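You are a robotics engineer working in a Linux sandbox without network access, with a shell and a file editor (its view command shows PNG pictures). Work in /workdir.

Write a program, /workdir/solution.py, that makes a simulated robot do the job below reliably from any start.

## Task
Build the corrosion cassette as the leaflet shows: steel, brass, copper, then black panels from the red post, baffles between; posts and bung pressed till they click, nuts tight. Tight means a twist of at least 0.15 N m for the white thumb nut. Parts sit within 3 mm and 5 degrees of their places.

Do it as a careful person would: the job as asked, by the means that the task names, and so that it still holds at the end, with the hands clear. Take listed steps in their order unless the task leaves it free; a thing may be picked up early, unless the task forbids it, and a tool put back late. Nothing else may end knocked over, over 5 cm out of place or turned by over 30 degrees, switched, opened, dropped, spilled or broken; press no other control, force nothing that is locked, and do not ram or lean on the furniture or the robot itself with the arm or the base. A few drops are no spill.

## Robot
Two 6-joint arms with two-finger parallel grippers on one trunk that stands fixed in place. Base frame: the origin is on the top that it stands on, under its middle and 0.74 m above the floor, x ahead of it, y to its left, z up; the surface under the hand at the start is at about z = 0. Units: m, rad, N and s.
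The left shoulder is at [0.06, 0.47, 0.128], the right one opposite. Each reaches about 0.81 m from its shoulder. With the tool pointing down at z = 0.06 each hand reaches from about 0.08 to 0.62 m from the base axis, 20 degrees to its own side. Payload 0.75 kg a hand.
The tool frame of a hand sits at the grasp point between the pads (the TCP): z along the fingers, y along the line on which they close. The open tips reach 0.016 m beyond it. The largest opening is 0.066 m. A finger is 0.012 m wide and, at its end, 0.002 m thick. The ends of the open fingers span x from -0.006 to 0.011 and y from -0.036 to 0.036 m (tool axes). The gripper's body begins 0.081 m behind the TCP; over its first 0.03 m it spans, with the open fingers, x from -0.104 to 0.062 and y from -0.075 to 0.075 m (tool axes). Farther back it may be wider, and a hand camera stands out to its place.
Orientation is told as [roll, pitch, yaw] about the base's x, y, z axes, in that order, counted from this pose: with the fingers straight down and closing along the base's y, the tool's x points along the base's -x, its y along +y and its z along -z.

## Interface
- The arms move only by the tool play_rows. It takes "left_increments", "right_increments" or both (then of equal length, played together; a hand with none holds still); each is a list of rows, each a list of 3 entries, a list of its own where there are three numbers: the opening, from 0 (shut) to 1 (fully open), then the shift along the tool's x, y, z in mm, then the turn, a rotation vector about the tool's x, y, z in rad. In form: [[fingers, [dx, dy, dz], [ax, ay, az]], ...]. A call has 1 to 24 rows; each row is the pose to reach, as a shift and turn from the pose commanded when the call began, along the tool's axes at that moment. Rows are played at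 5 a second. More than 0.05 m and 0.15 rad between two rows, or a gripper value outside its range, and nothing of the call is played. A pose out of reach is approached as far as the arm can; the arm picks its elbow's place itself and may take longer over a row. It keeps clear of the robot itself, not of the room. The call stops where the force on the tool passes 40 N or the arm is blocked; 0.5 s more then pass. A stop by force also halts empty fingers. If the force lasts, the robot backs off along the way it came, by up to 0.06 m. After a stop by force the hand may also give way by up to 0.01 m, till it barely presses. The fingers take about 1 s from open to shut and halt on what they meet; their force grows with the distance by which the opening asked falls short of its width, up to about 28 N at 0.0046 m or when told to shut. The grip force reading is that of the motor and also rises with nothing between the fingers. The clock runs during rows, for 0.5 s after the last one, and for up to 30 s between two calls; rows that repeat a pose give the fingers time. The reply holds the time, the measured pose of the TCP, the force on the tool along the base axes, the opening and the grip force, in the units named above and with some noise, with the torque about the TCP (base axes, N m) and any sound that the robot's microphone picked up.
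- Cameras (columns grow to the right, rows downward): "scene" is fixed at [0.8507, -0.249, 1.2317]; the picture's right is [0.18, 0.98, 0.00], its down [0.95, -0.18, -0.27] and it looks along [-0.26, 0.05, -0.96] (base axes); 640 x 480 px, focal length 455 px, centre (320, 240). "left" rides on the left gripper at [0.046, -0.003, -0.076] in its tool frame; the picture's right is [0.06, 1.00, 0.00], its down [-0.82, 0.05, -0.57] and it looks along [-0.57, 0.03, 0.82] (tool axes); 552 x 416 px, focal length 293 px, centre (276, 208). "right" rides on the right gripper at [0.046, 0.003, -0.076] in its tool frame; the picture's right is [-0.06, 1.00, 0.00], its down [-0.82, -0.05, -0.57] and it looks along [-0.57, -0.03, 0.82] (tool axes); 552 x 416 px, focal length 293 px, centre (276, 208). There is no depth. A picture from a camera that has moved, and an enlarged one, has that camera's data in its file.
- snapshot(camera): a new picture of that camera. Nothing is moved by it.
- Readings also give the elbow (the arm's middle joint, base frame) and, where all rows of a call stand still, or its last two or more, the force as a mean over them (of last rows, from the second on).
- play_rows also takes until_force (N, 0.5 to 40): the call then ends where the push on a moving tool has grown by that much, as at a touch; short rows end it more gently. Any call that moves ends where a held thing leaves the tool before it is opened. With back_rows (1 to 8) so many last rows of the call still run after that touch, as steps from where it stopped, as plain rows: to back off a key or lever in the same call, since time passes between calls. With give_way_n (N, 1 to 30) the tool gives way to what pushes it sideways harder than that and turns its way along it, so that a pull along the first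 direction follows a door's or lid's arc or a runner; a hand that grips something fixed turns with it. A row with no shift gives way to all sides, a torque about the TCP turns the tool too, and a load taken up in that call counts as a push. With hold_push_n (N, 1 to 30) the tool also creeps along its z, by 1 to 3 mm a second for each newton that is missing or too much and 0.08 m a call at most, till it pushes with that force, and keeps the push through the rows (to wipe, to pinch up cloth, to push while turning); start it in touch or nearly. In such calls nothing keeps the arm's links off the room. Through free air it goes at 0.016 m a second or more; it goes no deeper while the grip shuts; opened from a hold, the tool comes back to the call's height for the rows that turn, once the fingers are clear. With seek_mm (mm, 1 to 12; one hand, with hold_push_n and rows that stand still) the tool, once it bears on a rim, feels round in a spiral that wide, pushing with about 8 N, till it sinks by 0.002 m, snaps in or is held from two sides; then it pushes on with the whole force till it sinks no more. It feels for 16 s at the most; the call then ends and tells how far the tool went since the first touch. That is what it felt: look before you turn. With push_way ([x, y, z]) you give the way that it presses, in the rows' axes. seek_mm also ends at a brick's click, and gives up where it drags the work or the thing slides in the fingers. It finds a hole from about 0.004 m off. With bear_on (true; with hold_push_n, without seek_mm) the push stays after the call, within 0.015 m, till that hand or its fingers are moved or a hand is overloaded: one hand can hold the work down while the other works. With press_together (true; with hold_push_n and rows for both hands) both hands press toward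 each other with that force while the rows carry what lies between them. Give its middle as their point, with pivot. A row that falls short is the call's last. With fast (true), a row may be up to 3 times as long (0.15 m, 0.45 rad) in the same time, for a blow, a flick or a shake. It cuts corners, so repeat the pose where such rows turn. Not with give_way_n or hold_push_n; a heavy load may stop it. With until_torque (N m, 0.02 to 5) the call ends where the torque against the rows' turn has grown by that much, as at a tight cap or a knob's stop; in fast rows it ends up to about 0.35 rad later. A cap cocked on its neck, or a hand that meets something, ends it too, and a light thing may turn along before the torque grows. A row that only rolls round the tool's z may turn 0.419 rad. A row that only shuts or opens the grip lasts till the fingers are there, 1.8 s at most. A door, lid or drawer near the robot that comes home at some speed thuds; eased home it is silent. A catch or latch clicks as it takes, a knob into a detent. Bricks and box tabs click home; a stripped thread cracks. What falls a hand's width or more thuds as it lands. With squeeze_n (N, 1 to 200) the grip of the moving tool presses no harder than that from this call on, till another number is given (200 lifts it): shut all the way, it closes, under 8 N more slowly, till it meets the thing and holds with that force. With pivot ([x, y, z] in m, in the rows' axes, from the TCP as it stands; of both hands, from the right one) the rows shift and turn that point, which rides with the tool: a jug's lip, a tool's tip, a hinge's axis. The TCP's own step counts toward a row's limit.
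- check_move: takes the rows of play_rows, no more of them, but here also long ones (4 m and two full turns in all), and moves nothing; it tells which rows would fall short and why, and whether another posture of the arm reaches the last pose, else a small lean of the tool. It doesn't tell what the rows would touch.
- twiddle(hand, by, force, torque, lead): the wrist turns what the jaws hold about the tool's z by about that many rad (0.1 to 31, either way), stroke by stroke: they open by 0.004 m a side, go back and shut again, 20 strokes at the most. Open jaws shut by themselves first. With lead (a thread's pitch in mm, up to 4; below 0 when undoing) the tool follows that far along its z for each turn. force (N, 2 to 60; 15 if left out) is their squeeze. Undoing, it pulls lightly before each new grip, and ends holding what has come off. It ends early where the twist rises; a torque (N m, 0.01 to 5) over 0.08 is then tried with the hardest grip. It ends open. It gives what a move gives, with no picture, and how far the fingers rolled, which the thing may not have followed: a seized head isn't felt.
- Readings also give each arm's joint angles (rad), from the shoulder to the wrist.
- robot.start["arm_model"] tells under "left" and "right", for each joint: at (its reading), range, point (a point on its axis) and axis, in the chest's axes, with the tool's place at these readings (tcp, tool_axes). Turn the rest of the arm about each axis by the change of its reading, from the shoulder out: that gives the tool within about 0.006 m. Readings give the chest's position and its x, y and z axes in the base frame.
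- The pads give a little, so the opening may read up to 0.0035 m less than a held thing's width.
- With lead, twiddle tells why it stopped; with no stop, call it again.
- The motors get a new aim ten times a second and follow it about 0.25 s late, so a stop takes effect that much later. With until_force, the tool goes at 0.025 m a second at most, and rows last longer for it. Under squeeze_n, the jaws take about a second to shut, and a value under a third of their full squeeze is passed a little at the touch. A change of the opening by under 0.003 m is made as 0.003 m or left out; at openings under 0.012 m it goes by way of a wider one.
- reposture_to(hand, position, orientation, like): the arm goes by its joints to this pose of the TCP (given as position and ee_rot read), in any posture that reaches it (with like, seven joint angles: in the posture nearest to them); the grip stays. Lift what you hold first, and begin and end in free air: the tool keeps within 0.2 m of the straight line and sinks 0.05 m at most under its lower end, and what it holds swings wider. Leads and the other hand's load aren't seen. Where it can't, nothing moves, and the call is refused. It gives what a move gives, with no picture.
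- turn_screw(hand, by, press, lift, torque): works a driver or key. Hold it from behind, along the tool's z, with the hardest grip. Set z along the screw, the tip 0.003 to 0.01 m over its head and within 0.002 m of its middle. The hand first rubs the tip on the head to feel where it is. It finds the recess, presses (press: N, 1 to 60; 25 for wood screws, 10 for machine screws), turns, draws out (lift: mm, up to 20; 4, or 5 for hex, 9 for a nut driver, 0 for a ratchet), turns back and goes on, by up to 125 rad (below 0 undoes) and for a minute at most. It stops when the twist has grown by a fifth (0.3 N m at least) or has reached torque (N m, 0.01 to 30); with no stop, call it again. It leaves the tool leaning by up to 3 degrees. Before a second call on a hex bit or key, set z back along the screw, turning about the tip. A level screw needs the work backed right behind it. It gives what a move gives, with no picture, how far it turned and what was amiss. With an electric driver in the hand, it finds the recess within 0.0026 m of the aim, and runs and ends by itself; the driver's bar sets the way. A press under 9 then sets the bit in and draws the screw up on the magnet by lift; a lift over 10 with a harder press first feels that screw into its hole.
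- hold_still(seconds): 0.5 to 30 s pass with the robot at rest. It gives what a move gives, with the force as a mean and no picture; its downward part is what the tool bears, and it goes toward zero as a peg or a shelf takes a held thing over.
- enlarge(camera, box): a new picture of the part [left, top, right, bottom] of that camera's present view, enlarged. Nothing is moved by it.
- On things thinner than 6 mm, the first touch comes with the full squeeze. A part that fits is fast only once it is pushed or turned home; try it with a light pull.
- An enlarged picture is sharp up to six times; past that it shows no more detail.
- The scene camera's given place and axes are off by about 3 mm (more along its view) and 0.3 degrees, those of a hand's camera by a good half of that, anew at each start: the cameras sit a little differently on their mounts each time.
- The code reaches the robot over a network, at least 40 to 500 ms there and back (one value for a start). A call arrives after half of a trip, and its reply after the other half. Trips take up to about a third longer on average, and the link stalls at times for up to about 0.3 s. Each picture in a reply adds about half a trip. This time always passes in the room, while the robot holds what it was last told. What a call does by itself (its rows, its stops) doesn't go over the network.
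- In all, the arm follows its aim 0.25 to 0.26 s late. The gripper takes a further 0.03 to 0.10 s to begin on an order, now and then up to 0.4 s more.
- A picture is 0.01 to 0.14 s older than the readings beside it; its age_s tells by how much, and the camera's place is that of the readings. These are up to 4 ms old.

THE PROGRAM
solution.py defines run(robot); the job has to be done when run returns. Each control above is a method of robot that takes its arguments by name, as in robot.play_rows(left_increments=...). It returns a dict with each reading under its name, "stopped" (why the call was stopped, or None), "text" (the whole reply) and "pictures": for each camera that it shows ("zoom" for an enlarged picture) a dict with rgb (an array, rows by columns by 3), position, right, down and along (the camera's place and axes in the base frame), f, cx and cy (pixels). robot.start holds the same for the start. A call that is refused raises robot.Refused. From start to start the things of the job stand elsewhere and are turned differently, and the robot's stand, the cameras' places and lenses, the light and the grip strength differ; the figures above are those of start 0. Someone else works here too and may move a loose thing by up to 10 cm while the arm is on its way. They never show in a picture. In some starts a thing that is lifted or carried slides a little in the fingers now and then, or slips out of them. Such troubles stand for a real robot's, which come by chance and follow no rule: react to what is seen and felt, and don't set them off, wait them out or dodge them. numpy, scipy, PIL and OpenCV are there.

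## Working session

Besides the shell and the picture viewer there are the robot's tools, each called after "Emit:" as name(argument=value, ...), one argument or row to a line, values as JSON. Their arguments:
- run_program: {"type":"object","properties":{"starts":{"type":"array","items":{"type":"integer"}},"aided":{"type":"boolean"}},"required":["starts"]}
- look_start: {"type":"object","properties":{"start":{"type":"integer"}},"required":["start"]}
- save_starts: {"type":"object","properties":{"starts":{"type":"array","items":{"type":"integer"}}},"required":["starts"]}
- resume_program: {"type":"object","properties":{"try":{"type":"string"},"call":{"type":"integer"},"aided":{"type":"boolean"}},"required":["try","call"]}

Start 0 reads:
time_s: 0.0
left_position: [0.3329, 0.1147, 0.2144]
left_ee_rot: [0.012, 0.011, -0.007]
left_wrist_force: [-0.2, 0.0, -0.9]
left_wrist_torque: [-0.05, 0.03, -0.01]
left_width: 0.0661
left_grasp_force: 0.1
left_joint angles: [0.915, 0.323, 0.0, 1.178, 0.002, 1.656, 0.908]
left_elbow: [0.153, 0.3502, 0.394]
right_position: [0.3067, -0.7377, 0.2475]
right_ee_rot: [0.019, 0.019, -0.005]
right_wrist_force: [-0.3, 0.4, -0.4]
right_wrist_torque: [0.0, 0.06, 0.02]
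right_width: 0.0661
right_grasp_force: 0.1
right_joint angles: [-0.824, 0.035, 0.0, 1.464, -0.003, 1.67, -0.82]
right_elbow: [0.107, -0.5221, 0.426]
chest position: [0.0001, 0.0, 0.1279]
chest axes: [[1.0, -0.0004, 0.0], [0.0004, 1.0, 0.0], [0.0, 0.0, 1.0]]
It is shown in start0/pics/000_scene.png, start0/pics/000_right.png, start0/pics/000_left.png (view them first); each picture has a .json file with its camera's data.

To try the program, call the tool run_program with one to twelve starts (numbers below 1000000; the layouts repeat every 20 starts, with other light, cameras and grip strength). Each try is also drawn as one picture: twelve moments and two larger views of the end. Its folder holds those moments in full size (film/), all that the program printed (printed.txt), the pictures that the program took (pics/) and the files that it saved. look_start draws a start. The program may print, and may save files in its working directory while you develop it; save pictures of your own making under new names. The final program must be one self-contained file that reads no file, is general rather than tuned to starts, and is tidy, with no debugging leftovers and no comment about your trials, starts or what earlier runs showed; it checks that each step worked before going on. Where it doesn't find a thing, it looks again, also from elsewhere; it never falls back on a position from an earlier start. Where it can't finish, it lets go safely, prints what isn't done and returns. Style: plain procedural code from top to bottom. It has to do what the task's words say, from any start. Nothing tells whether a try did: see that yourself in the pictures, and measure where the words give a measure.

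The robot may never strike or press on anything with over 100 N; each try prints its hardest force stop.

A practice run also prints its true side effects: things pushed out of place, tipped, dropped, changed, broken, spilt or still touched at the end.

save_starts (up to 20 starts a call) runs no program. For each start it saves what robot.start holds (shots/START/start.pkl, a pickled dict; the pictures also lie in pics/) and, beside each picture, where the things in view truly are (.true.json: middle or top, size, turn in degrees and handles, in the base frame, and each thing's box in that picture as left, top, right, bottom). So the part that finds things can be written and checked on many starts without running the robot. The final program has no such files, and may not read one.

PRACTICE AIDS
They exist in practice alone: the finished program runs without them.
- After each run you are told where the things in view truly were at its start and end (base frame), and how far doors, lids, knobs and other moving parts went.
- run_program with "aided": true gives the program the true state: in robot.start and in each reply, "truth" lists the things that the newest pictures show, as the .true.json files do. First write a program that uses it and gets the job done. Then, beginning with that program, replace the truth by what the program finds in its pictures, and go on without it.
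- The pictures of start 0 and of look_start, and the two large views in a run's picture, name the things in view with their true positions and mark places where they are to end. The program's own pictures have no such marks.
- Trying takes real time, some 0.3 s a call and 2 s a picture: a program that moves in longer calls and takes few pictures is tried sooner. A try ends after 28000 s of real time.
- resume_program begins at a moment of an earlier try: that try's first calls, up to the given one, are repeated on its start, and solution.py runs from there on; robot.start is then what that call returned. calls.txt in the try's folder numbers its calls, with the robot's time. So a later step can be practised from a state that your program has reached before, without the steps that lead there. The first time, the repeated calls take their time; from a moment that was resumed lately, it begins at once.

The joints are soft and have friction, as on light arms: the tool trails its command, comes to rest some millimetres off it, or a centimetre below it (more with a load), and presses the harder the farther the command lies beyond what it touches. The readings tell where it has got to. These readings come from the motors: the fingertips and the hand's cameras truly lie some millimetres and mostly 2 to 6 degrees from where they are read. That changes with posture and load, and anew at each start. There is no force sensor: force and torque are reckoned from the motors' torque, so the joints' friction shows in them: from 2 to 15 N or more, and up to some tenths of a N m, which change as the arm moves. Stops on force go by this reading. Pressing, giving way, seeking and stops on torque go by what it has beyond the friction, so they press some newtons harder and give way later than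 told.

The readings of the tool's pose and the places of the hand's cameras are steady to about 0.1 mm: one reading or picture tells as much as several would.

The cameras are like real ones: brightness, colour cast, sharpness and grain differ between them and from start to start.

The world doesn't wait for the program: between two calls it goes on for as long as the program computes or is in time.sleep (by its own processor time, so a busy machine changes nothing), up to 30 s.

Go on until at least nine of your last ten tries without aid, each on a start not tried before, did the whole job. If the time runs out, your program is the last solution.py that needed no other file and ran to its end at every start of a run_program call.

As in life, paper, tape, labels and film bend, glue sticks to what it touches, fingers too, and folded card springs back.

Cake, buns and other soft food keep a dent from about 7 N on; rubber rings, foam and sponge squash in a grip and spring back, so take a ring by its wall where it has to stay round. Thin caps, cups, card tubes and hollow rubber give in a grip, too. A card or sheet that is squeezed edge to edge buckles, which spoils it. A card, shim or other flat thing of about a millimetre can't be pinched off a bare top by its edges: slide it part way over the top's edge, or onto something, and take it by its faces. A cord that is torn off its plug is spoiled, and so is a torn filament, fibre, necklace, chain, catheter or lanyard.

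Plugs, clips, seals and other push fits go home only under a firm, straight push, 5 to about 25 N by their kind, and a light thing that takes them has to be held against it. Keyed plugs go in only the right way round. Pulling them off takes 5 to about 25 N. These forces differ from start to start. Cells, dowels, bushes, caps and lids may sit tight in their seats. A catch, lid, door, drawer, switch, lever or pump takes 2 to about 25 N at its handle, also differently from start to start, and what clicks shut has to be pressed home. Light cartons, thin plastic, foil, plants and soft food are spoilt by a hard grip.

```bash
cd /workdir; ls -laR . | head -50; cat start0/pics/*.json; nproc; free -g; python3 -V
```

```text
.:
total 16
drwxr-xr-x  4 agent agent 4096 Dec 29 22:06 .
drwxr-xr-x 22 root  root  4096 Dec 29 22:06 ..
drwxr-xr-x  2 agent agent 4096 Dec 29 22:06 pics
drwxr-xr-x  3 agent agent 4096 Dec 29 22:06 start0

./pics:
total 8
drwxr-xr-x 2 agent agent 4096 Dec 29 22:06 .
drwxr-xr-x 4 agent agent 4096 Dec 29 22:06 ..

./start0:
total 12
drwxr-xr-x 3 agent agent 4096 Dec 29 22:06 .
drwxr-xr-x 4 agent agent 4096 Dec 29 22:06 ..
drwxr-xr-x 2 agent agent 4096 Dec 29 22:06 pics

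./start0/pics:
total 1032
drwxr-xr-x 2 agent agent   4096 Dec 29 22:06 .
drwxr-xr-x 3 agent agent   4096 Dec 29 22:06 ..
-rw-r--r-- 1 agent agent    198 Jan  1  1970 000_left.json
-rw-r--r-- 1 agent agent 254750 Jan  1  1970 000_left.png
-rw-r--r-- 1 agent agent    196 Jan  1  1970 000_right.json
-rw-r--r-- 1 agent agent 315430 Jan  1  1970 000_right.png
-rw-r--r-- 1 agent agent    196 Jan  1  1970 000_scene.json
-rw-r--r-- 1 agent agent 457678 Jan  1  1970 000_scene.png
{"position": [0.2879, 0.1101, 0.2908], "right": [-0.0521, 0.9986, 0.0123], "down": [0.8226, 0.0359, 0.5674], "along": [0.5662, 0.0396, -0.8233], "f": 292.9, "cx": 276.0, "cy": 208.0, "age_s": 0.033}{"position": [0.2616, -0.7362, 0.3248], "right": [0.0663, 0.9976, 0.017], "down": [0.827, -0.0645, 0.5584], "along": [0.5582, -0.023, -0.8294], "f": 292.9, "cx": 276.0, "cy": 208.0, "age_s": 0.04}{"position": [0.8507, -0.249, 1.2317], "right": [0.1831, 0.9831, 0.0], "down": [0.9471, -0.1764, -0.268], "along": [-0.2635, 0.0491, -0.9634], "f": 455.3, "cx": 320.0, "cy": 240.0, "age_s": 0.077}2
               total        used        free      shared  buff/cache   available
Mem:               3           0           3           0           0           3
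Swap:              0           0           0
Python 3.13.15
```

View /workdir/start0/pics/000_scene.png

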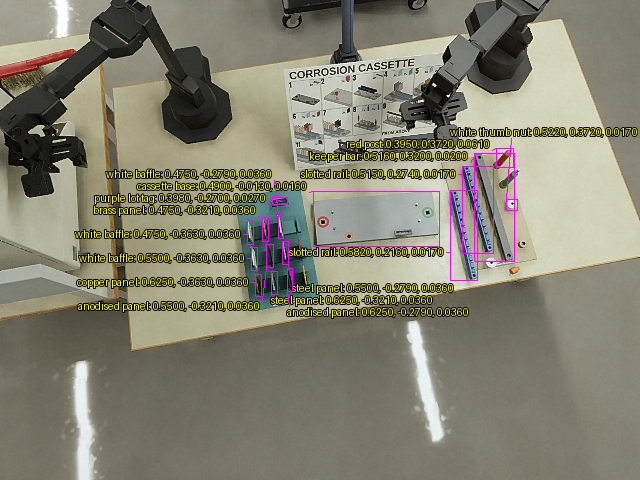

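View /workdir/start0/pics/000_right.png

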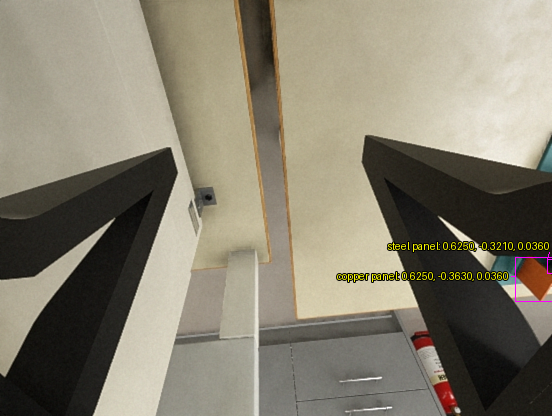

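View /workdir/start0/pics/000_left.png

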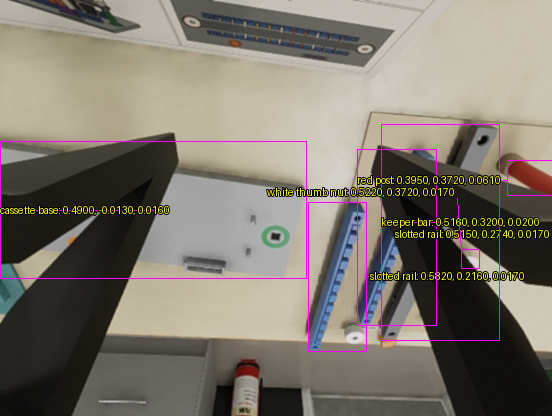

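Emit:
save_starts(
  starts=[0,1,2,3,4,5,6,7,8,9,10,11,12,13,14,15,16,17,18,19],
)

```text
shots/0: start.pkl, pics/000_scene.true.json, pics/000_right.true.json, pics/000_left.true.json
shots/1: start.pkl, pics/000_scene.true.json, pics/000_right.true.json, pics/000_left.true.json
shots/2: start.pkl, pics/000_scene.true.json, pics/000_right.true.json, pics/000_left.true.json
shots/3: start.pkl, pics/000_scene.true.json, pics/000_right.true.json, pics/000_left.true.json
shots/4: start.pkl, pics/000_scene.true.json, pics/000_right.true.json, pics/000_left.true.json
shots/5: start.pkl, pics/000_scene.true.json, pics/000_right.true.json, pics/000_left.true.json
shots/6: start.pkl, pics/000_scene.true.json, pics/000_right.true.json, pics/000_left.true.json
shots/7: start.pkl, pics/000_scene.true.json, pics/000_right.true.json, pics/000_left.true.json
shots/8: start.pkl, pics/000_scene.true.json, pics/000_right.true.json, pics/000_left.true.json
shots/9: start.pkl, pics/000_scene.true.json, pics/000_right.true.json, pics/000_left.true.json
shots/10: start.pkl, pics/000_scene.true.json, pics/000_right.true.json, pics/000_left.true.json
shots/11: start.pkl, pics/000_scene.true.json, pics/000_right.true.json, pics/000_left.true.json
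shots/12: start.pkl, pics/000_scene.true.json, pics/000_right.true.json, pics/000_left.true.json
shots/13: start.pkl, pics/000_scene.true.json, pics/000_right.true.json, pics/000_left.true.json
shots/14: start.pkl, pics/000_scene.true.json, pics/000_right.true.json, pics/000_left.true.json
shots/15: start.pkl, pics/000_scene.true.json, pics/000_right.true.json, pics/000_left.true.json
shots/16: start.pkl, pics/000_scene.true.json, pics/000_right.true.json, pics/000_left.true.json
shots/17: start.pkl, pics/000_scene.true.json, pics/000_right.true.json, pics/000_left.true.json
shots/18: start.pkl, pics/000_scene.true.json, pics/000_right.true.json, pics/000_left.true.json
shots/19: start.pkl, pics/000_scene.true.json, pics/000_right.true.json, pics/000_left.true.json
```

```bash
cd /workdir; ls -R shots | head -40; cat shots/0/pics/*scene*.true.json; python3 -c "
import pickle
d=pickle.load(open('shots/0/start.pkl','rb'))
for k,v in d.items():
    if k!='pictures': print(k,v)
"
```

```text
shots:
0
1
10
11
12
13
14
15
16
17
18
19
2
3
4
5
6
7
8
9

shots/0:
pics
start.pkl

shots/0/pics:
000_left.json
000_left.png
000_left.true.json
000_right.json
000_right.png
000_right.true.json
000_scene.json
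000_scene.png
000_scene.true.json

shots/1:
pics
start.pkl
{"time_s": 0.0, "things": [{"name": "cassette base", "centre": [0.49, -0.013, 0.016], "size": [0.34, 0.128, 0.032], "yaw": 85.0, "tilt": 0, "foot_top_z": [0.0, 0.032], "box": [313, 191, 439, 246]}, {"name": "slotted rail", "centre": [0.582, 0.216, 0.017], "size": [0.254, 0.014, 0.022], "yaw": 178.0, "tilt": 0, "foot_top_z": [0.006, 0.028], "box": [450, 190, 477, 280]}, {"name": "slotted rail", "centre": [0.515, 0.274, 0.017], "size": [0.254, 0.014, 0.022], "yaw": 180.0, "tilt": 0, "foot_top_z": [0.006, 0.028], "box": [462, 166, 493, 253]}, {"name": "steel panel", "centre": [0.55, -0.279, 0.036], "size": [0.003, 0.05, 0.06], "yaw": 90.0, "tilt": 0, "foot_top_z": [0.006, 0.066], "box": [282, 241, 288, 264]}, {"name": "steel panel", "centre": [0.625, -0.321, 0.036], "size": [0.003, 0.05, 0.06], "yaw": 90.0, "tilt": 0, "foot_top_z": [0.006, 0.066], "box": [271, 271, 277, 294]}, {"name": "white baffle", "centre": [0.475, -0.363, 0.036], "size": [0.003, 0.05, 0.06], "yaw": 90.0, "tilt": 0, "foot_top_z": [0.006, 0.066], "box": [247, 220, 253, 244]}, {"name": "brass panel", "centre": [0.475, -0.321, 0.036], "size": [0.003, 0.05, 0.06], "yaw": 90.0, "tilt": 0, "foot_top_z": [0.006, 0.066], "box": [262, 217, 268, 241]}, {"name": "white baffle", "centre": [0.55, -0.363, 0.036], "size": [0.003, 0.05, 0.06], "yaw": 90.0, "tilt": 0, "foot_top_z": [0.006, 0.066], "box": [251, 247, 257, 270]}, {"name": "copper panel", "centre": [0.625, -0.363, 0.036], "size": [0.003, 0.05, 0.06], "yaw": 90.0, "tilt": 0, "foot_top_z": [0.006, 0.066], "box": [255, 274, 261, 296]}, {"name": "white baffle", "centre": [0.475, -0.279, 0.036], "size": [0.003, 0.05, 0.06], "yaw": 90.0, "tilt": 0, "foot_top_z": [0.006, 0.066], "box": [278, 215, 283, 238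]}, {"name": "anodised panel", "centre": [0.625, -0.279, 0.036], "size": [0.003, 0.05, 0.06], "yaw": 90.0, "tilt": 0, "foot_top_z": [0.006, 0.066], "box": [287, 268, 292, 291]}, {"name": "anodised panel", "centre": [0.55, -0.321, 0.036], "size": [0.003, 0.05, 0.06], "yaw": 90.0, "tilt": 0, "foot_top_z": [0.006, 0.066], "box": [266, 244, 273, 267]}, {"name": "keeper bar", "centre": [0.516, 0.32, 0.02], "size": [0.32, 0.02, 0.012], "yaw": 180.0, "tilt": 0, "foot_top_z": [0.014, 0.026], "box": [474, 153, 514, 261]}, {"name": "purple lot tag", "centre": [0.398, -0.27, 0.027], "size": [0.04, 0.003, 0.042], "yaw": 90.0, "tilt": 0, "foot_top_z": [0.006, 0.048], "box": [272, 197, 287, 204]}, {"name": "red post", "centre": [0.395, 0.372, 0.061], "size": [0.018, 0.018, 0.108], "yaw": 90.0, "tilt": 0, "foot_top_z": [0.007, 0.115], "box": [496, 148, 513, 167]}, {"name": "white thumb nut", "centre": [0.522, 0.372, 0.017], "size": [0.028, 0.027, 0.021], "yaw": 90.0, "tilt": 0, "foot_top_z": [0.006, 0.027], "box": [506, 199, 517, 210]}]}stopped None
text time_s: 0.0
left_position: [0.3329, 0.1147, 0.2144]
left_ee_rot: [0.012, 0.011, -0.007]
left_wrist_force: [-0.2, 0.0, -0.9]
left_wrist_torque: [-0.05, 0.03, -0.01]
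left_width: 0.0661
left_grasp_force: 0.1
left_joint angles: [0.915, 0.323, 0.0, 1.178, 0.002, 1.656, 0.908]
left_elbow: [0.153, 0.3502, 0.394]
right_position: [0.3067, -0.7377, 0.2475]
right_ee_rot: [0.019, 0.019, -0.005]
right_wrist_force: [-0.3, 0.4, -0.4]
right_wrist_torque: [0.0, 0.06, 0.02]
right_width: 0.0661
right_grasp_force: 0.1
right_joint angles: [-0.824, 0.035, 0.0, 1.464, -0.003, 1.67, -0.82]
right_elbow: [0.107, -0.5221, 0.426]
chest position: [0.0001, 0.0, 0.1279]
chest axes: [[1.0, -0.0004, 0.0], [0.0004, 1.0, 0.0], [0.0, 0.0, 1.0]]
time_s 0.0
left_position [0.3329, 0.1147, 0.2144]
left_ee_rot [0.012, 0.011, -0.007]
left_wrist_force [-0.2, 0.0, -0.9]
left_wrist_torque [-0.05, 0.03, -0.01]
left_width 0.0661
left_grasp_force 0.1
left_joint angles [0.915, 0.323, 0.0, 1.178, 0.002, 1.656, 0.908]
left_elbow [0.153, 0.3502, 0.394]
right_position [0.3067, -0.7377, 0.2475]
right_ee_rot [0.019, 0.019, -0.005]
right_wrist_force [-0.3, 0.4, -0.4]
right_wrist_torque [0.0, 0.06, 0.02]
right_width 0.0661
right_grasp_force 0.1
right_joint angles [-0.824, 0.035, 0.0, 1.464, -0.003, 1.67, -0.82]
right_elbow [0.107, -0.5221, 0.426]
chest position [0.0001, 0.0, 0.1279]
chest axes [[1.0, -0.0004, 0.0], [0.0004, 1.0, 0.0], [0.0, 0.0, 1.0]]
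arm_model {'left': {'at': [0.9149, 0.32323, 0.0, 1.17845, 0.00175, 1.65667, 0.90827], 'range': [[-3.05433, 3.05433], [-1.81514, 1.22173], [0.0, 0.0], [0.03491, 3.10669], [-3.05433, 3.05433], [-1.8326, 2.19911], [-3.05433, 3.05433]], 'point': [[0.06, 0.47, -0.048], [0.06, 0.47, 0.0], [0.06, 0.47, 0.0], [0.1526, 0.3497, 0.2656], [0.2742, 0.1916, 0.2794], [0.3351, 0.1125, 0.2863], [0.3339, 0.1138, 0.1815]], 'axis': [[0.0, 0.0, -1.0], [0.7925, 0.6099, 0.0], [0.0, 0.0, 0.0], [0.7925, 0.6099, 0.0], [-0.6084, 0.7906, -0.069], [0.7926, 0.6098, -0.0018], [0.0117, -0.0123, 0.9999]], 'slides': [False, False, False, False, False, False, False], 'tcp': [0.3328, 0.115, 0.0866], 'tool_axes': [[-0.9999, 0.0059, 0.011], [0.006, 0.9999, 0.0122], [-0.0109, 0.0123, -0.9999]]}, 'right': {'at': [-0.82467, 0.03543, 0.0, 1.46416, -0.00262, 1.66976, -0.82083], 'range': [[-3.05433, 3.05433], [-1.81514, 1.22173], [0.0, 0.0], [0.03491, 3.10669], [-3.05433, 3.05433], [-1.8326, 2.19911], [-3.05433, 3.05433]], 'point': [[0.06, -0.47, -0.048], [0.06, -0.47, 0.0], [0.06, -0.47, 0.0], [0.1076, -0.5215, 0.2977], [0.243, -0.668, 0.312], [0.3108, -0.7412, 0.3191], [0.3086, -0.7393, 0.2144]], 'axis': [[0.0, 0.0, 1.0], [0.7343, 0.6788, 0.0], [0.0, 0.0, 0.0], [0.7343, 0.6788, 0.0], [0.6771, -0.7324, 0.0712], [0.7344, 0.6787, -0.0026], [-0.0207, 0.0186, -0.9996]], 'slides': [False, False, False, False, False, False, False], 'tcp': [0.3067, -0.7375, 0.1194], 'tool_axes': [[-0.9998, 0.0047, 0.02], [0.005, 0.9998, 0.0185], [-0.0199, 0.0186, -0.9996]]}}
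```

```bash
cd /workdir; cat > solution.py <<'E'
def run(robot):
    r = robot.enlarge(camera="scene", box=[280,50,460,185])
    print(r['text'])
    r = robot.enlarge(camera="scene", box=[280,55,370,125])
    r = robot.enlarge(camera="scene", box=[360,50,450,120])
    r = robot.enlarge(camera="scene", box=[285,105,375,175])
    r = robot.enlarge(camera="scene", box=[360,100,450,170])
    r = robot.enlarge(camera="scene", box=[300,170,450,280])
    r = robot.enlarge(camera="scene", box=[420,140,560,290])
    r = robot.enlarge(camera="scene", box=[210,185,350,315])
E
python3 - <<'E'
from PIL import Image
W=Image.new('RGB',(640*4,480*5))
for i in range(20):
    W.paste(Image.open(f'shots/{i}/pics/000_scene.png'),(640*(i%4),480*(i//4)))
W.save('pics/all.png')
W.crop((0,0,1920,1440)).save('pics/all1.png')
E
```

```text
(no output)
```

Emit:
run_program(
  starts=[0],
  aided=true,
)

```text
start 0: the program ran to its end; ended at 1 s after 8 calls; force stops 0; side effects: none; picture: runs/002_start0/film.png
truly, at the start (base frame, m): cassette base middle [0.49, -0.013, 0.016], turned 85.0 degrees; slotted rail middle [0.582, 0.216, 0.017], turned 178.0 degrees; slotted rail middle [0.515, 0.274, 0.017], turned 180.0 degrees; steel panel middle [0.55, -0.279, 0.036], turned 90.0 degrees; steel panel middle [0.625, -0.321, 0.036], turned 90.0 degrees; white baffle middle [0.475, -0.363, 0.036], turned 90.0 degrees; brass panel middle [0.475, -0.321, 0.036], turned 90.0 degrees; white baffle middle [0.55, -0.363, 0.036], turned 90.0 degrees; copper panel middle [0.625, -0.363, 0.036], turned 90.0 degrees; white baffle middle [0.475, -0.279, 0.036], turned 90.0 degrees; anodised panel middle [0.625, -0.279, 0.036], turned 90.0 degrees; anodised panel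 middle [0.55, -0.321, 0.036], turned 90.0 degrees; keeper bar middle [0.516, 0.32, 0.02], turned 180.0 degrees; purple lot tag middle [0.398, -0.27, 0.027], turned 90.0 degrees; red post middle [0.395, 0.372, 0.061], turned 90.0 degrees; white thumb nut middle [0.522, 0.372, 0.017], turned 90.0 degrees
truly, at the end (base frame, m): cassette base middle [0.49, -0.013, 0.016], turned 85.0 degrees; slotted rail middle [0.582, 0.216, 0.017], turned 178.0 degrees; slotted rail middle [0.515, 0.274, 0.017], turned 180.0 degrees; steel panel middle [0.55, -0.279, 0.036], turned 90.0 degrees; steel panel middle [0.625, -0.321, 0.036], turned 90.0 degrees; white baffle middle [0.475, -0.363, 0.036], turned 90.0 degrees; brass panel middle [0.625, -0.237, 0.036], turned 90.0 degrees; brass panel middle [0.475, -0.321, 0.036], turned 90.0 degrees; white baffle middle [0.55, -0.363, 0.036], turned 90.0 degrees; copper panel middle [0.625, -0.363, 0.036], turned 90.0 degrees; copper panel middle [0.55, -0.237, 0.036], turned 90.0 degrees; white baffle middle [0.475, -0.279, 0.036], turned 90.0 degrees; anodised panel middle [0.625, -0.279, 0.036], turned 90.0 degrees; anodised panel middle [0.55, -0.321, 0.036], turned 90.0 degrees; keeper bar middle [0.516, 0.32, 0.02], turned 180.0 degrees; purple lot tag middle [0.398, -0.27, 0.027], turned 90.0 degrees
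3.56 times; it has an f, cx and cy of its own
```

View /workdir/pics/all.png

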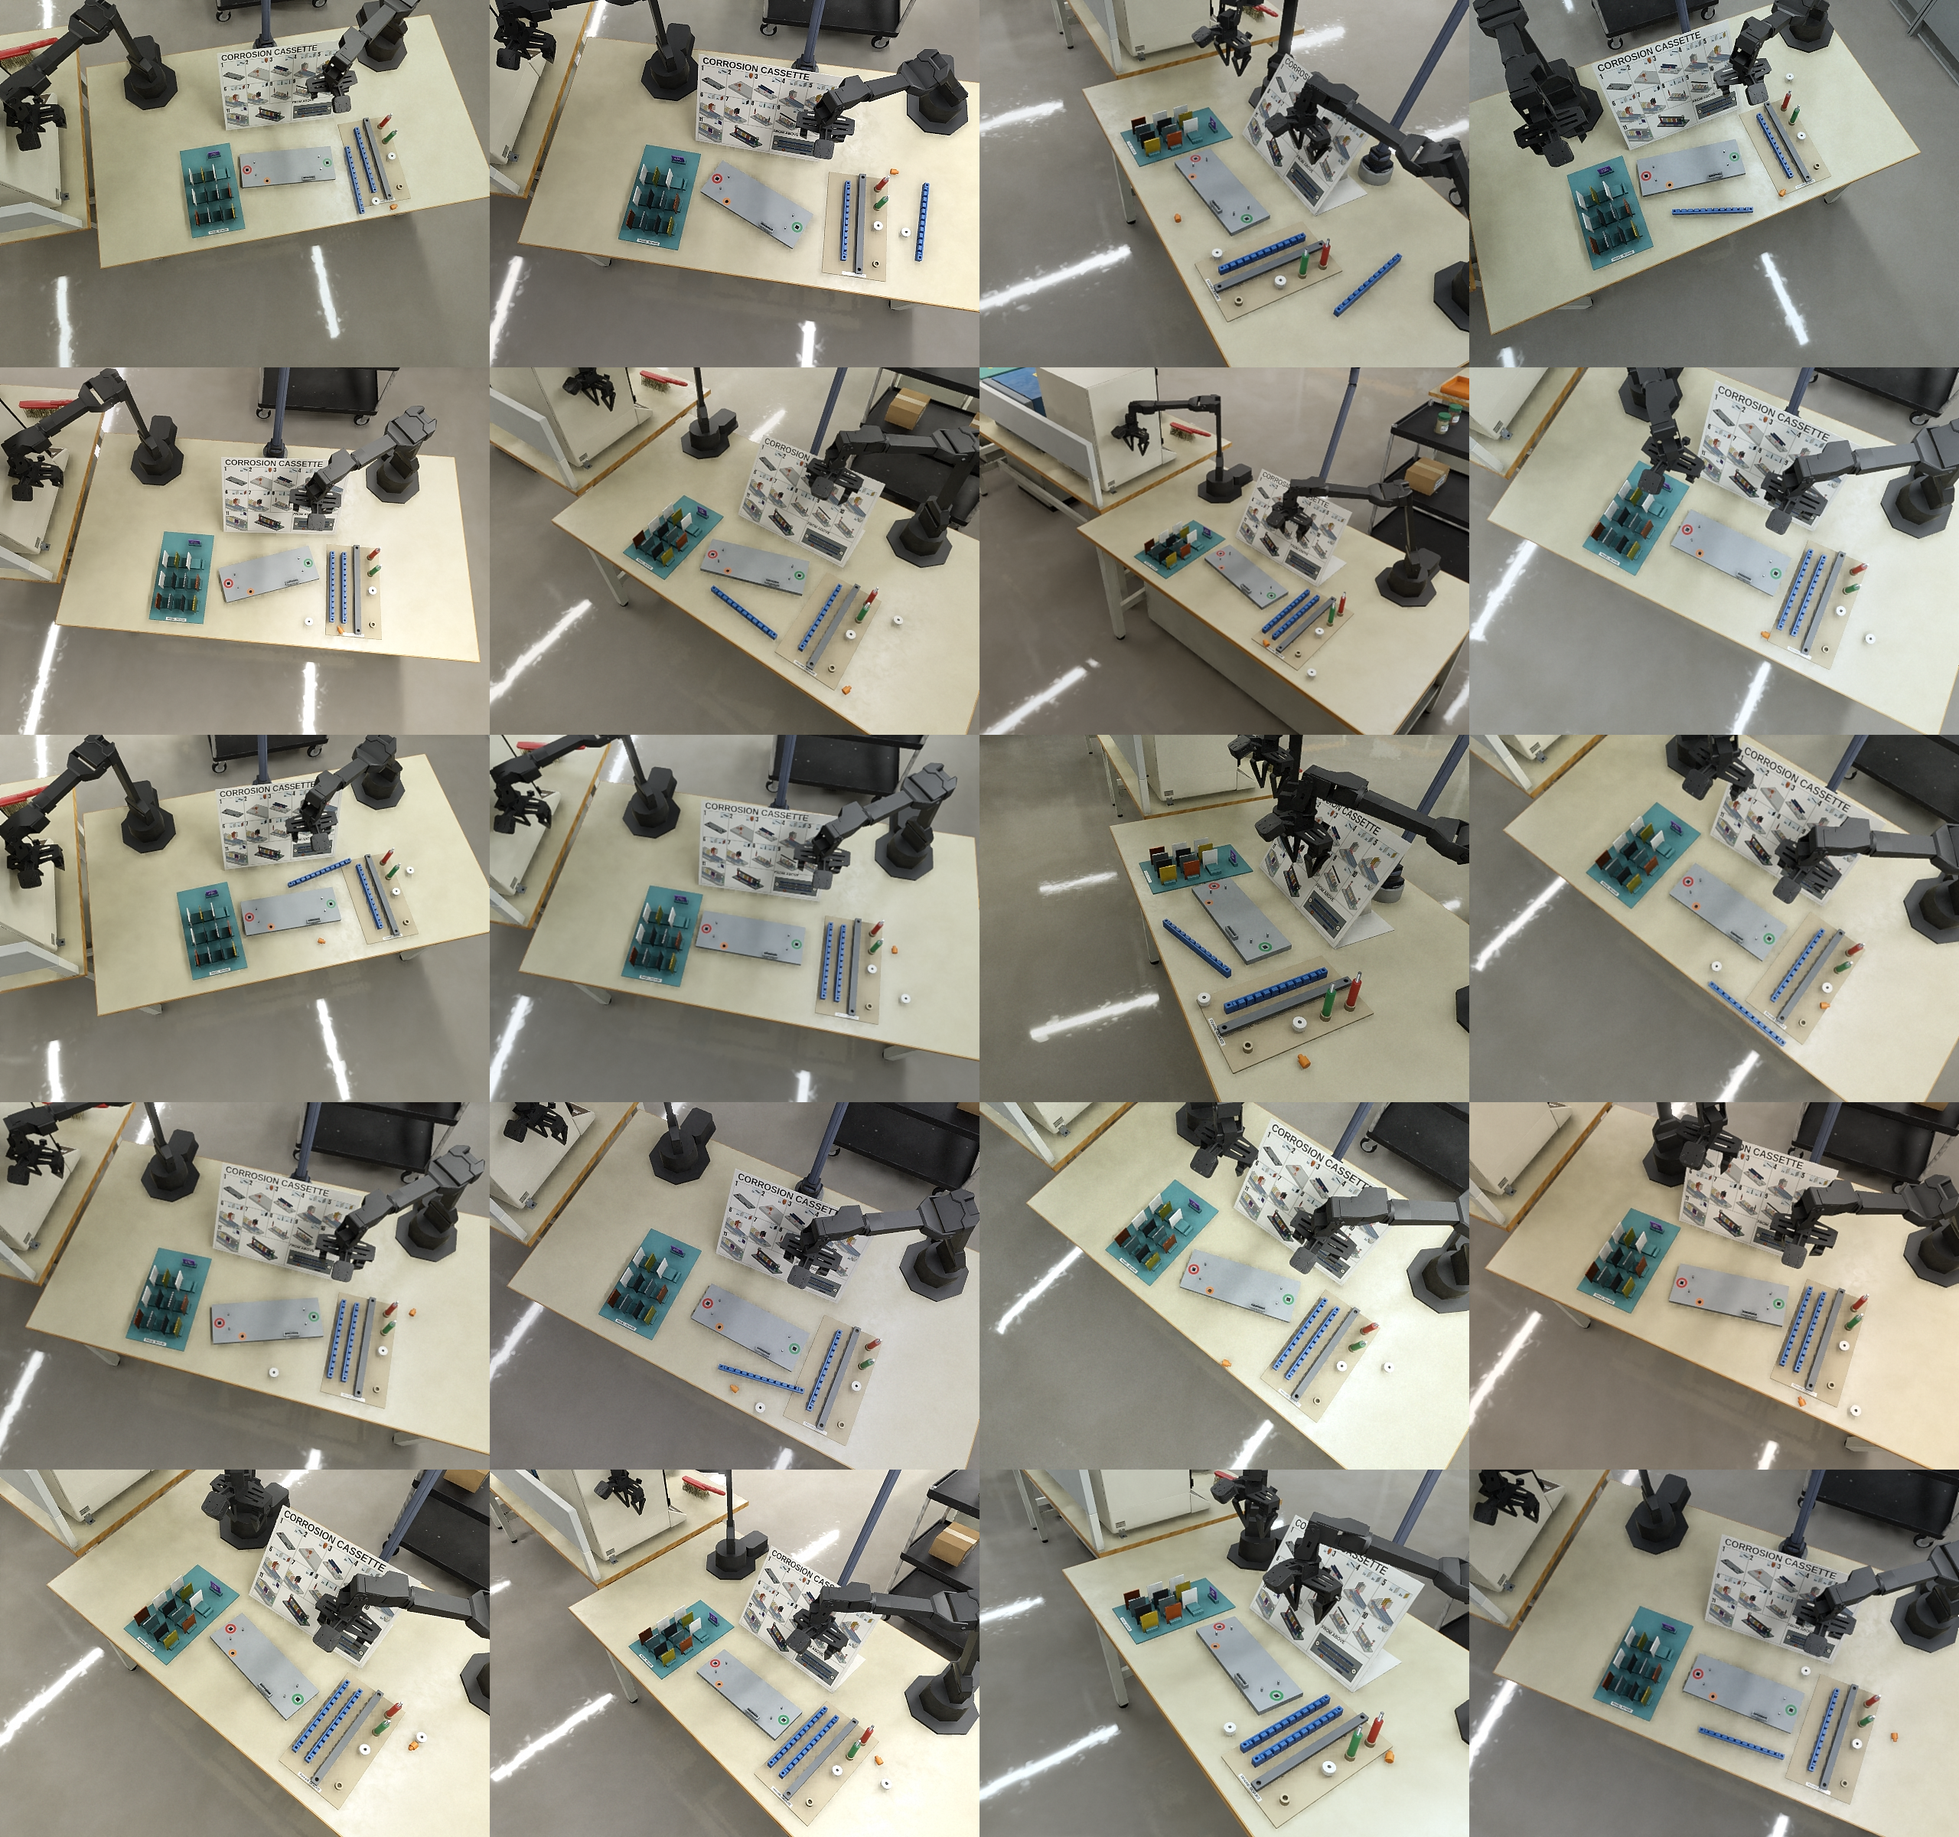

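```bash
cd /workdir; ls -R runs/002_start0; cat runs/002_start0/printed.txt runs/002_start0/calls.txt; cat runs/002_start0/pics/001*.json
```

```text
runs/002_start0:
calls.txt
film
film.png
pics
printed.txt
solution.py

runs/002_start0/film:
00_0s.png
01_0s.png
02_0s.png
03_0s.png
04_0s.png
05_0s.png
06_1s.png
07_1s.png
08_1s.png
09_1s.png
10_1s.png
11_1s.png

runs/002_start0/pics:
000_left.json
000_left.png
000_right.json
000_right.png
000_scene.json
000_scene.png
001_zoom.json
001_zoom.png
002_zoom.json
002_zoom.png
003_zoom.json
003_zoom.png
004_zoom.json
004_zoom.png
005_zoom.json
005_zoom.png
006_zoom.json
006_zoom.png
007_zoom.json
007_zoom.png
008_zoom.json
008_zoom.png
3.56 times; it has an f, cx and cy of its own
1 0.1 s enlarge
2 0.2 s enlarge
3 0.4 s enlarge
4 0.5 s enlarge
5 0.7 s enlarge
6 0.8 s enlarge
7 1.0 s enlarge
8 1.1 s enlarge
{"position": [0.8507, -0.249, 1.2317], "right": [0.1831, 0.9831, 0.0], "down": [0.9471, -0.1764, -0.268], "along": [-0.2635, 0.0491, -0.9634], "f": 1618.7, "cx": 142.2, "cy": 675.6, "age_s": 0.08}
```

View /workdir/runs/002_start0/film.png

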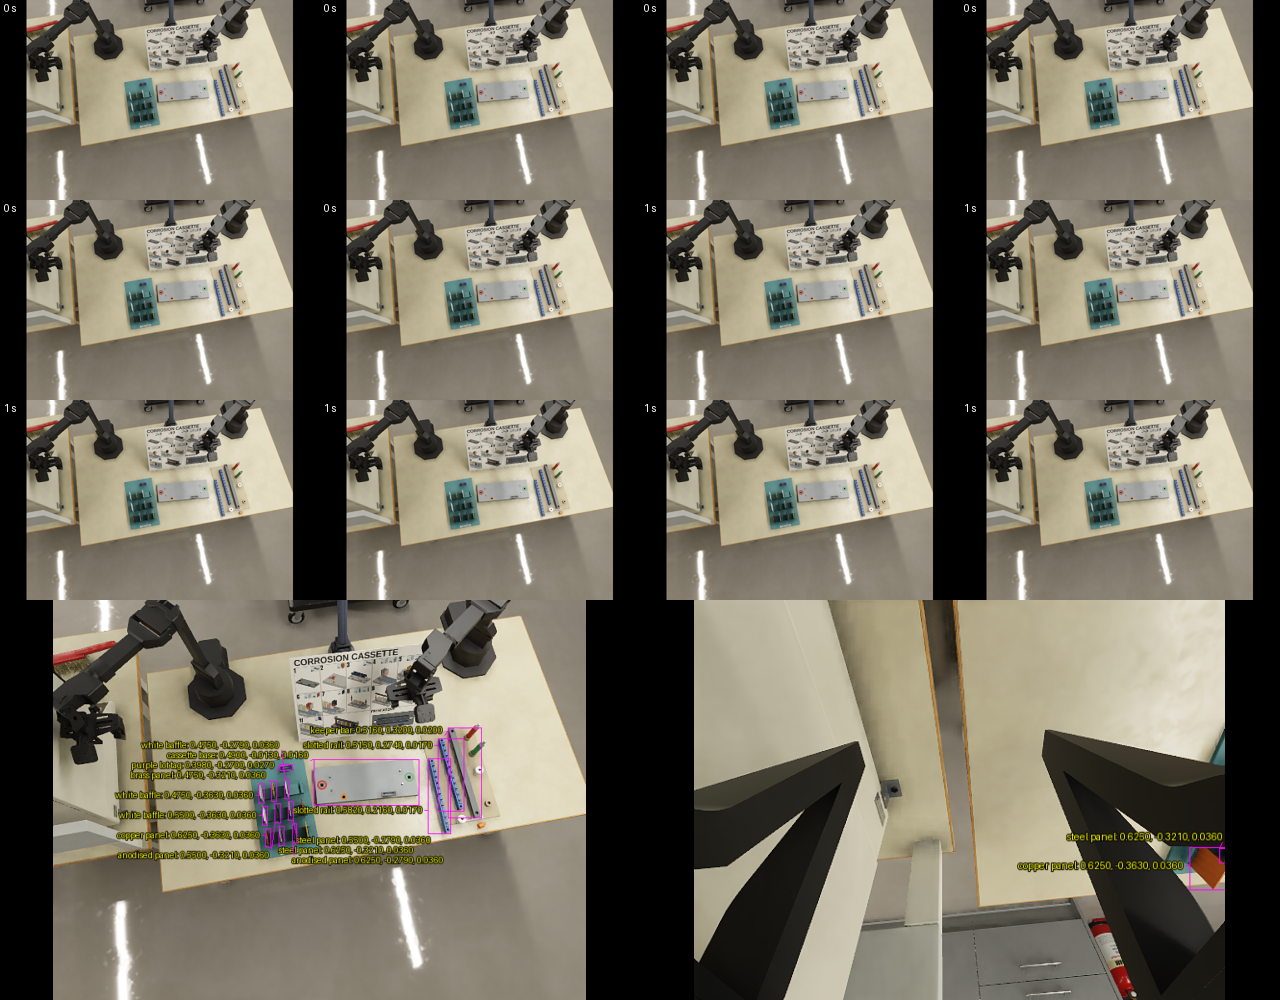

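View /workdir/runs/002_start0/pics/001_zoom.png

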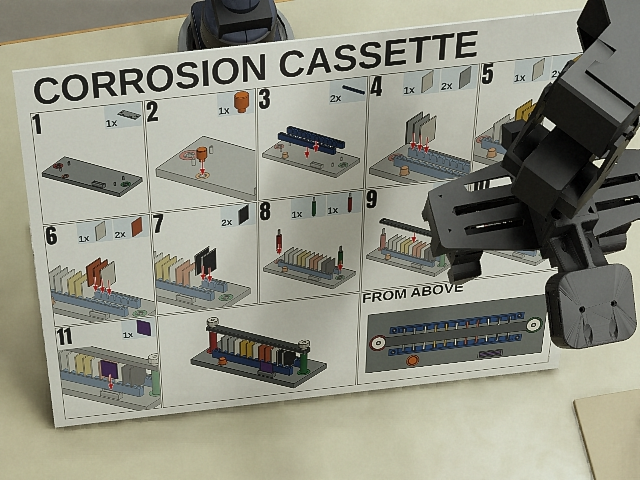

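View /workdir/runs/002_start0/pics/006_zoom.png

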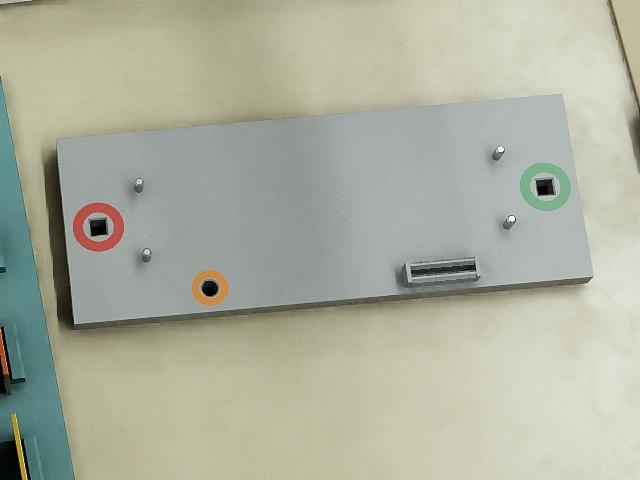

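View /workdir/runs/002_start0/pics/007_zoom.png

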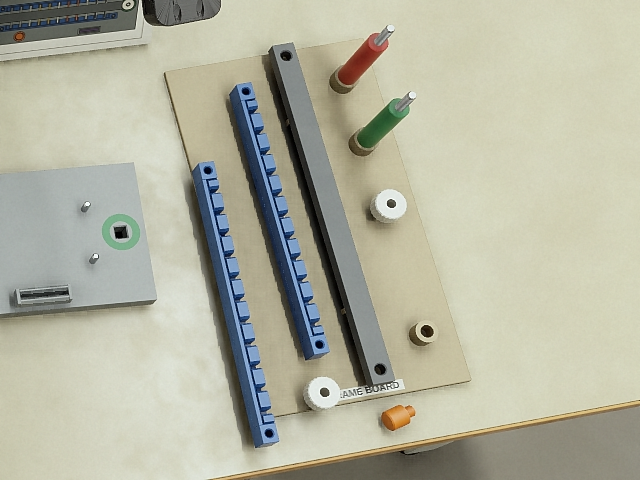

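View /workdir/runs/002_start0/pics/008_zoom.png

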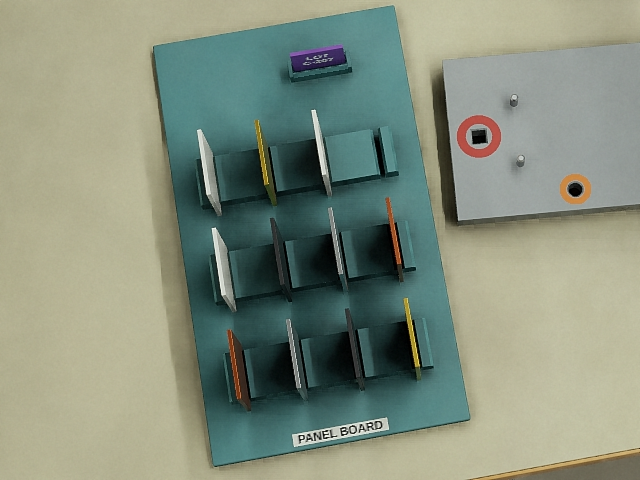

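```bash
cd /workdir; cat > solution.py <<'E'
import numpy as np
def run(robot):
    rows=[[1,[0,20*(i+1),-4*(i+1)],[0,0,0]] for i in range(22)]
    r=robot.play_rows(left_increments=rows)
    print(r['text']); print(r.keys(), r['pictures'].keys())
    for y in (58,95,125):
        for x in (282,335,390):
            r = robot.enlarge(camera="scene", box=[x,y-10,x+70,y+42])
    r = robot.enlarge(camera="scene", box=[430,140,540,225])
    r = robot.enlarge(camera="scene", box=[430,205,540,290])
    print(r['text'])
    print(r['truth'])
E
```

```text
(no output)
```

Emit:
run_program(
  starts=[0],
  aided=true,
)

```text
start 0: the program ran to its end; ended at 7 s after 12 calls; force stops 0; side effects: none; picture: runs/003_start0/film.png
truly, at the start (base frame, m): cassette base middle [0.49, -0.013, 0.016], turned 85.0 degrees; slotted rail middle [0.582, 0.216, 0.017], turned 178.0 degrees; slotted rail middle [0.515, 0.274, 0.017], turned 180.0 degrees; steel panel middle [0.55, -0.279, 0.036], turned 90.0 degrees; steel panel middle [0.625, -0.321, 0.036], turned 90.0 degrees; white baffle middle [0.475, -0.363, 0.036], turned 90.0 degrees; brass panel middle [0.475, -0.321, 0.036], turned 90.0 degrees; white baffle middle [0.55, -0.363, 0.036], turned 90.0 degrees; copper panel middle [0.625, -0.363, 0.036], turned 90.0 degrees; white baffle middle [0.475, -0.279, 0.036], turned 90.0 degrees; anodised panel middle [0.625, -0.279, 0.036], turned 90.0 degrees; anodised panel middle [0.55, -0.321, 0.036], turned 90.0 degrees; keeper bar middle [0.516, 0.32, 0.02], turned 180.0 degrees; purple lot tag middle [0.398, -0.27, 0.027], turned 90.0 degrees; red post middle [0.395, 0.372, 0.061], turned 90.0 degrees; white thumb nut middle [0.522, 0.372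, 0.017], turned 90.0 degrees
truly, at the end (base frame, m): cassette base middle [0.49, -0.013, 0.016], turned 85.0 degrees; slotted rail middle [0.582, 0.216, 0.017], turned 178.0 degrees; slotted rail middle [0.515, 0.274, 0.017], turned 180.0 degrees; steel panel middle [0.55, -0.279, 0.036], turned 90.0 degrees; steel panel middle [0.625, -0.321, 0.036], turned 90.0 degrees; white baffle middle [0.475, -0.363, 0.036], turned 90.0 degrees; brass panel middle [0.475, -0.321, 0.036], turned 90.0 degrees; white baffle middle [0.55, -0.363, 0.036], turned 90.0 degrees; copper panel middle [0.625, -0.363, 0.036], turned 90.0 degrees; white baffle middle [0.475, -0.279, 0.036], turned 90.0 degrees; anodised panel middle [0.625, -0.279, 0.036], turned 90.0 degrees; anodised panel middle [0.55, -0.321, 0.036], turned 90.0 degrees; keeper bar middle [0.516, 0.32, 0.02], turned 180.0 degrees; purple lot tag middle [0.398, -0.27, 0.027], turned 90.0 degrees; red post middle [0.395, 0.372, 0.061], turned 90.0 degrees; white thumb nut middle [0.522, 0.372, 0.017], turned 90.0 degrees
p_force', 'right_joint angles', 'right_elbow', "left joints allow a turn about the tool's z of", 'chest position', 'chest axes', 'truth', 'pictures']) dict_keys([])
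5.65 times; it has an f, cx and cy of its own
[{'name': 'cassette base', 'centre': [0.49, -0.013, 0.016], 'size': [0.34, 0.128, 0.032], 'yaw': 85.0, 'tilt': 0, 'foot_top_z': [0.0, 0.032]}, {'name': 'slotted rail', 'centre': [0.582, 0.216, 0.017], 'size': [0.254, 0.014, 0.022], 'yaw': 178.0, 'tilt': 0, 'foot_top_z': [0.006, 0.028]}, {'name': 'slotted rail', 'centre': [0.515, 0.274, 0.017], 'size': [0.254, 0.014, 0.022], 'yaw': 180.0, 'tilt': 0, 'foot_top_z': [0.006, 0.028]}, {'name': 'steel panel', 'centre': [0.55, -0.279, 0.036], 'size': [0.003, 0.05, 0.06], 'yaw': 90.0, 'tilt': 0, 'foot_top_z': [0.006, 0.066]}, {'name': 'steel panel', 'centre': [0.625, -0.321, 0.036], 'size': [0.003, 0.05, 0.06], 'yaw': 90.0, 'tilt': 0, 'foot_top_z': [0.006, 0.066]}, {'name': 'white baffle', 'centre': [0.475, -0.363, 0.036], 'size': [0.003, 0.05, 0.06], 'yaw': 90.0, 'tilt': 0, 'foot_top_z': [0.006, 0.066]}, {'name': 'brass panel', 'centre': [0.475, -0.321, 0.036], 'size': [0.003, 0.05, 0.06], 'yaw': 90.0, 'tilt': 0, 'foot_top_z': [0.006, 0.066]}, {'name': 'white baffle', 'centre': [0.55, -0.363, 0.036], 'size': [0.003, 0.05, 0.06], 'yaw': 90.0, 'tilt': 0, 'foot_top_z': [0.006, 0.066]}, {'name': 'copper panel', 'centre': [0.625, -0.363, 0.036], 'size': [0.003, 0.05, 0.06], 'yaw': 90.0, 'tilt': 0, 'foot_top_z': [0.006, 0.066]}, {'name': 'white baffle', 'centre': [0.475, -0.279, 0.036], 'size': [0.003, 0.05, 0.06], 'yaw': 90.0, 'tilt': 0, 'foot_top_z': [0.006, 0.066]}, {'name': 'anodised panel', 'centre': [0.625, -0.279, 0.036], 'size': [0.003, 0.05, 0.06], 'yaw': 90.0, 'tilt': 0, 'foot_top_z': [0.006, 0.066]}, {'name': 'anodised panel', 'centre': [0.55, -0.321, 0.036], 'size': [0.003, 0.05, 0.06], 'yaw': 90.0, 'tilt': 0, 'foot_top_z': [0.006, 0.066]}, {'name': 'keeper bar', 'centre': [0.516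, 0.32, 0.02], 'size': [0.32, 0.02, 0.012], 'yaw': 180.0, 'tilt': 0, 'foot_top_z': [0.014, 0.026]}, {'name': 'purple lot tag', 'centre': [0.398, -0.27, 0.027], 'size': [0.04, 0.003, 0.042], 'yaw': 90.0, 'tilt': 0, 'foot_top_z': [0.006, 0.048]}, {'name': 'red post', 'centre': [0.395, 0.372, 0.061], 'size': [0.018, 0.018, 0.108], 'yaw': 90.0, 'tilt': 0, 'foot_top_z': [0.007, 0.115]}, {'name': 'white thumb nut', 'centre': [0.522, 0.372, 0.017], 'size': [0.028, 0.027, 0.021], 'yaw': 90.0, 'tilt': 0, 'foot_top_z': [0.006, 0.027]}]
```

```bash
cd /workdir; cut -c1-900 runs/003_start0/printed.txt | head -40; ls runs/003_start0/pics; python3 - <<'E'
from PIL import Image
W=Image.new('RGB',(640*3,480*3))
for i in range(9):
    W.paste(Image.open(f'runs/003_start0/pics/{i+2:03d}_zoom.png'),(640*(i%3),480*(i//3)))
W.save('pics/leaf.png')
E
```

```text
time_s: 5.0
left_position: [0.3346, 0.5555, 0.3026]
left_ee_rot: [-0.007, 0.014, -0.003]
left_wrist_force: [-6.7, -2.3, -8.3]
left_wrist_torque: [0.21, -0.32, 0.02]
left_width: 0.0661
left_grasp_force: 0.1
left_joint angles: [-0.304, -0.201, 0.0, 1.541, 0.002, 1.817, -0.307]
left_elbow: [0.0589, 0.4701, 0.434]
right_position: [0.307, -0.7374, 0.2475]
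right_ee_rot: [0.019, 0.019, -0.005]
right_wrist_force: [1.2, -2.0, 1.5]
right_wrist_torque: [0.05, 0.16, -0.01]
right_width: 0.0661
right_grasp_force: 0.0
right_joint angles: [-0.826, 0.035, 0.0, 1.464, -0.002, 1.669, -0.82]
right_elbow: [0.1082, -0.5211, 0.426]
left joints allow a turn about the tool's z of: [2.618, -3.316]
chest position: [0.0001, 0.0, 0.1279]
chest axes: [[1.0, 0.0, 0.0], [0.0, 1.0, 0.0], [0.0, 0.0, 1.0]]
dict_keys(['stopped', 'text', 'time_s', 'left_position', 'left_ee_rot', 'left_wrist_force', 'left_wrist_torque', 'left_width', 'left_grasp_force', 'left_joint angles', 'left_elbow', 'right_position', 'right_ee_rot', 'right_wrist_force', 'right_wrist_torque', 'right_width', 'right_grasp_force', 'right_joint angles', 'right_elbow', "left joints allow a turn about the tool's z of", 'chest position', 'chest axes', 'truth', 'pictures']) dict_keys([])
5.65 times; it has an f, cx and cy of its own
[{'name': 'cassette base', 'centre': [0.49, -0.013, 0.016], 'size': [0.34, 0.128, 0.032], 'yaw': 85.0, 'tilt': 0, 'foot_top_z': [0.0, 0.032]}, {'name': 'slotted rail', 'centre': [0.582, 0.216, 0.017], 'size': [0.254, 0.014, 0.022], 'yaw': 178.0, 'tilt': 0, 'foot_top_z': [0.006, 0.028]}, {'name': 'slotted rail', 'centre': [0.515, 0.274, 0.017], 'size': [0.254, 0.014, 0.022], 'yaw': 180.0, 'tilt': 0, 'foot_top_z': [0.006, 0.028]}, {'name': 'steel panel', 'centre': [0.55, -0.279, 0.036], 'size': [0.003, 0.05, 0.06], 'yaw': 90.0, 'tilt': 0, 'foot_top_z': [0.006, 0.066]}, {'name': 'steel panel', 'centre': [0.625, -0.321, 0.036], 'size': [0.003, 0.05, 0.06], 'yaw': 90.0, 'tilt': 0, 'foot_top_z': [0.006, 0.066]}, {'name': 'white baffle', 'centre': [0.475, -0.363, 0.036], 'size': [0.003, 0.05, 0.06], 'yaw': 90.0, 'tilt': 0, 'foot_top_z': [0.006, 0.066]}, {'name': 'brass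 panel', 'centre': [0.475,
000_left.json
000_left.png
000_right.json
000_right.png
000_scene.json
000_scene.png
002_zoom.json
002_zoom.png
004_zoom.json
004_zoom.png
005_zoom.json
005_zoom.png
006_zoom.json
006_zoom.png
007_zoom.json
007_zoom.png
008_zoom.json
008_zoom.png
009_zoom.json
009_zoom.png
010_zoom.json
010_zoom.png
011_zoom.json
011_zoom.png
012_zoom.json
012_zoom.png
013_zoom.json
013_zoom.pngTraceback (most recent call last):
  File "<stdin>", line 4, in <module>
    fp = builtins.open(filename, "rb")
FileNotFoundError: [Errno 2] No such file or directory: 'runs/003_start0/pics/003_zoom.png'
```

```bash
cd /workdir; python3 - <<'E'
from PIL import Image
import glob
f=sorted(glob.glob('runs/003_start0/pics/*zoom.png'))
W=Image.new('RGB',(640*3,480*3))
for i in range(9):
    W.paste(Image.open(f[i]),(640*(i%3),480*(i//3)))
W.save('pics/leaf.png')
E
```

```text
(no output)
```

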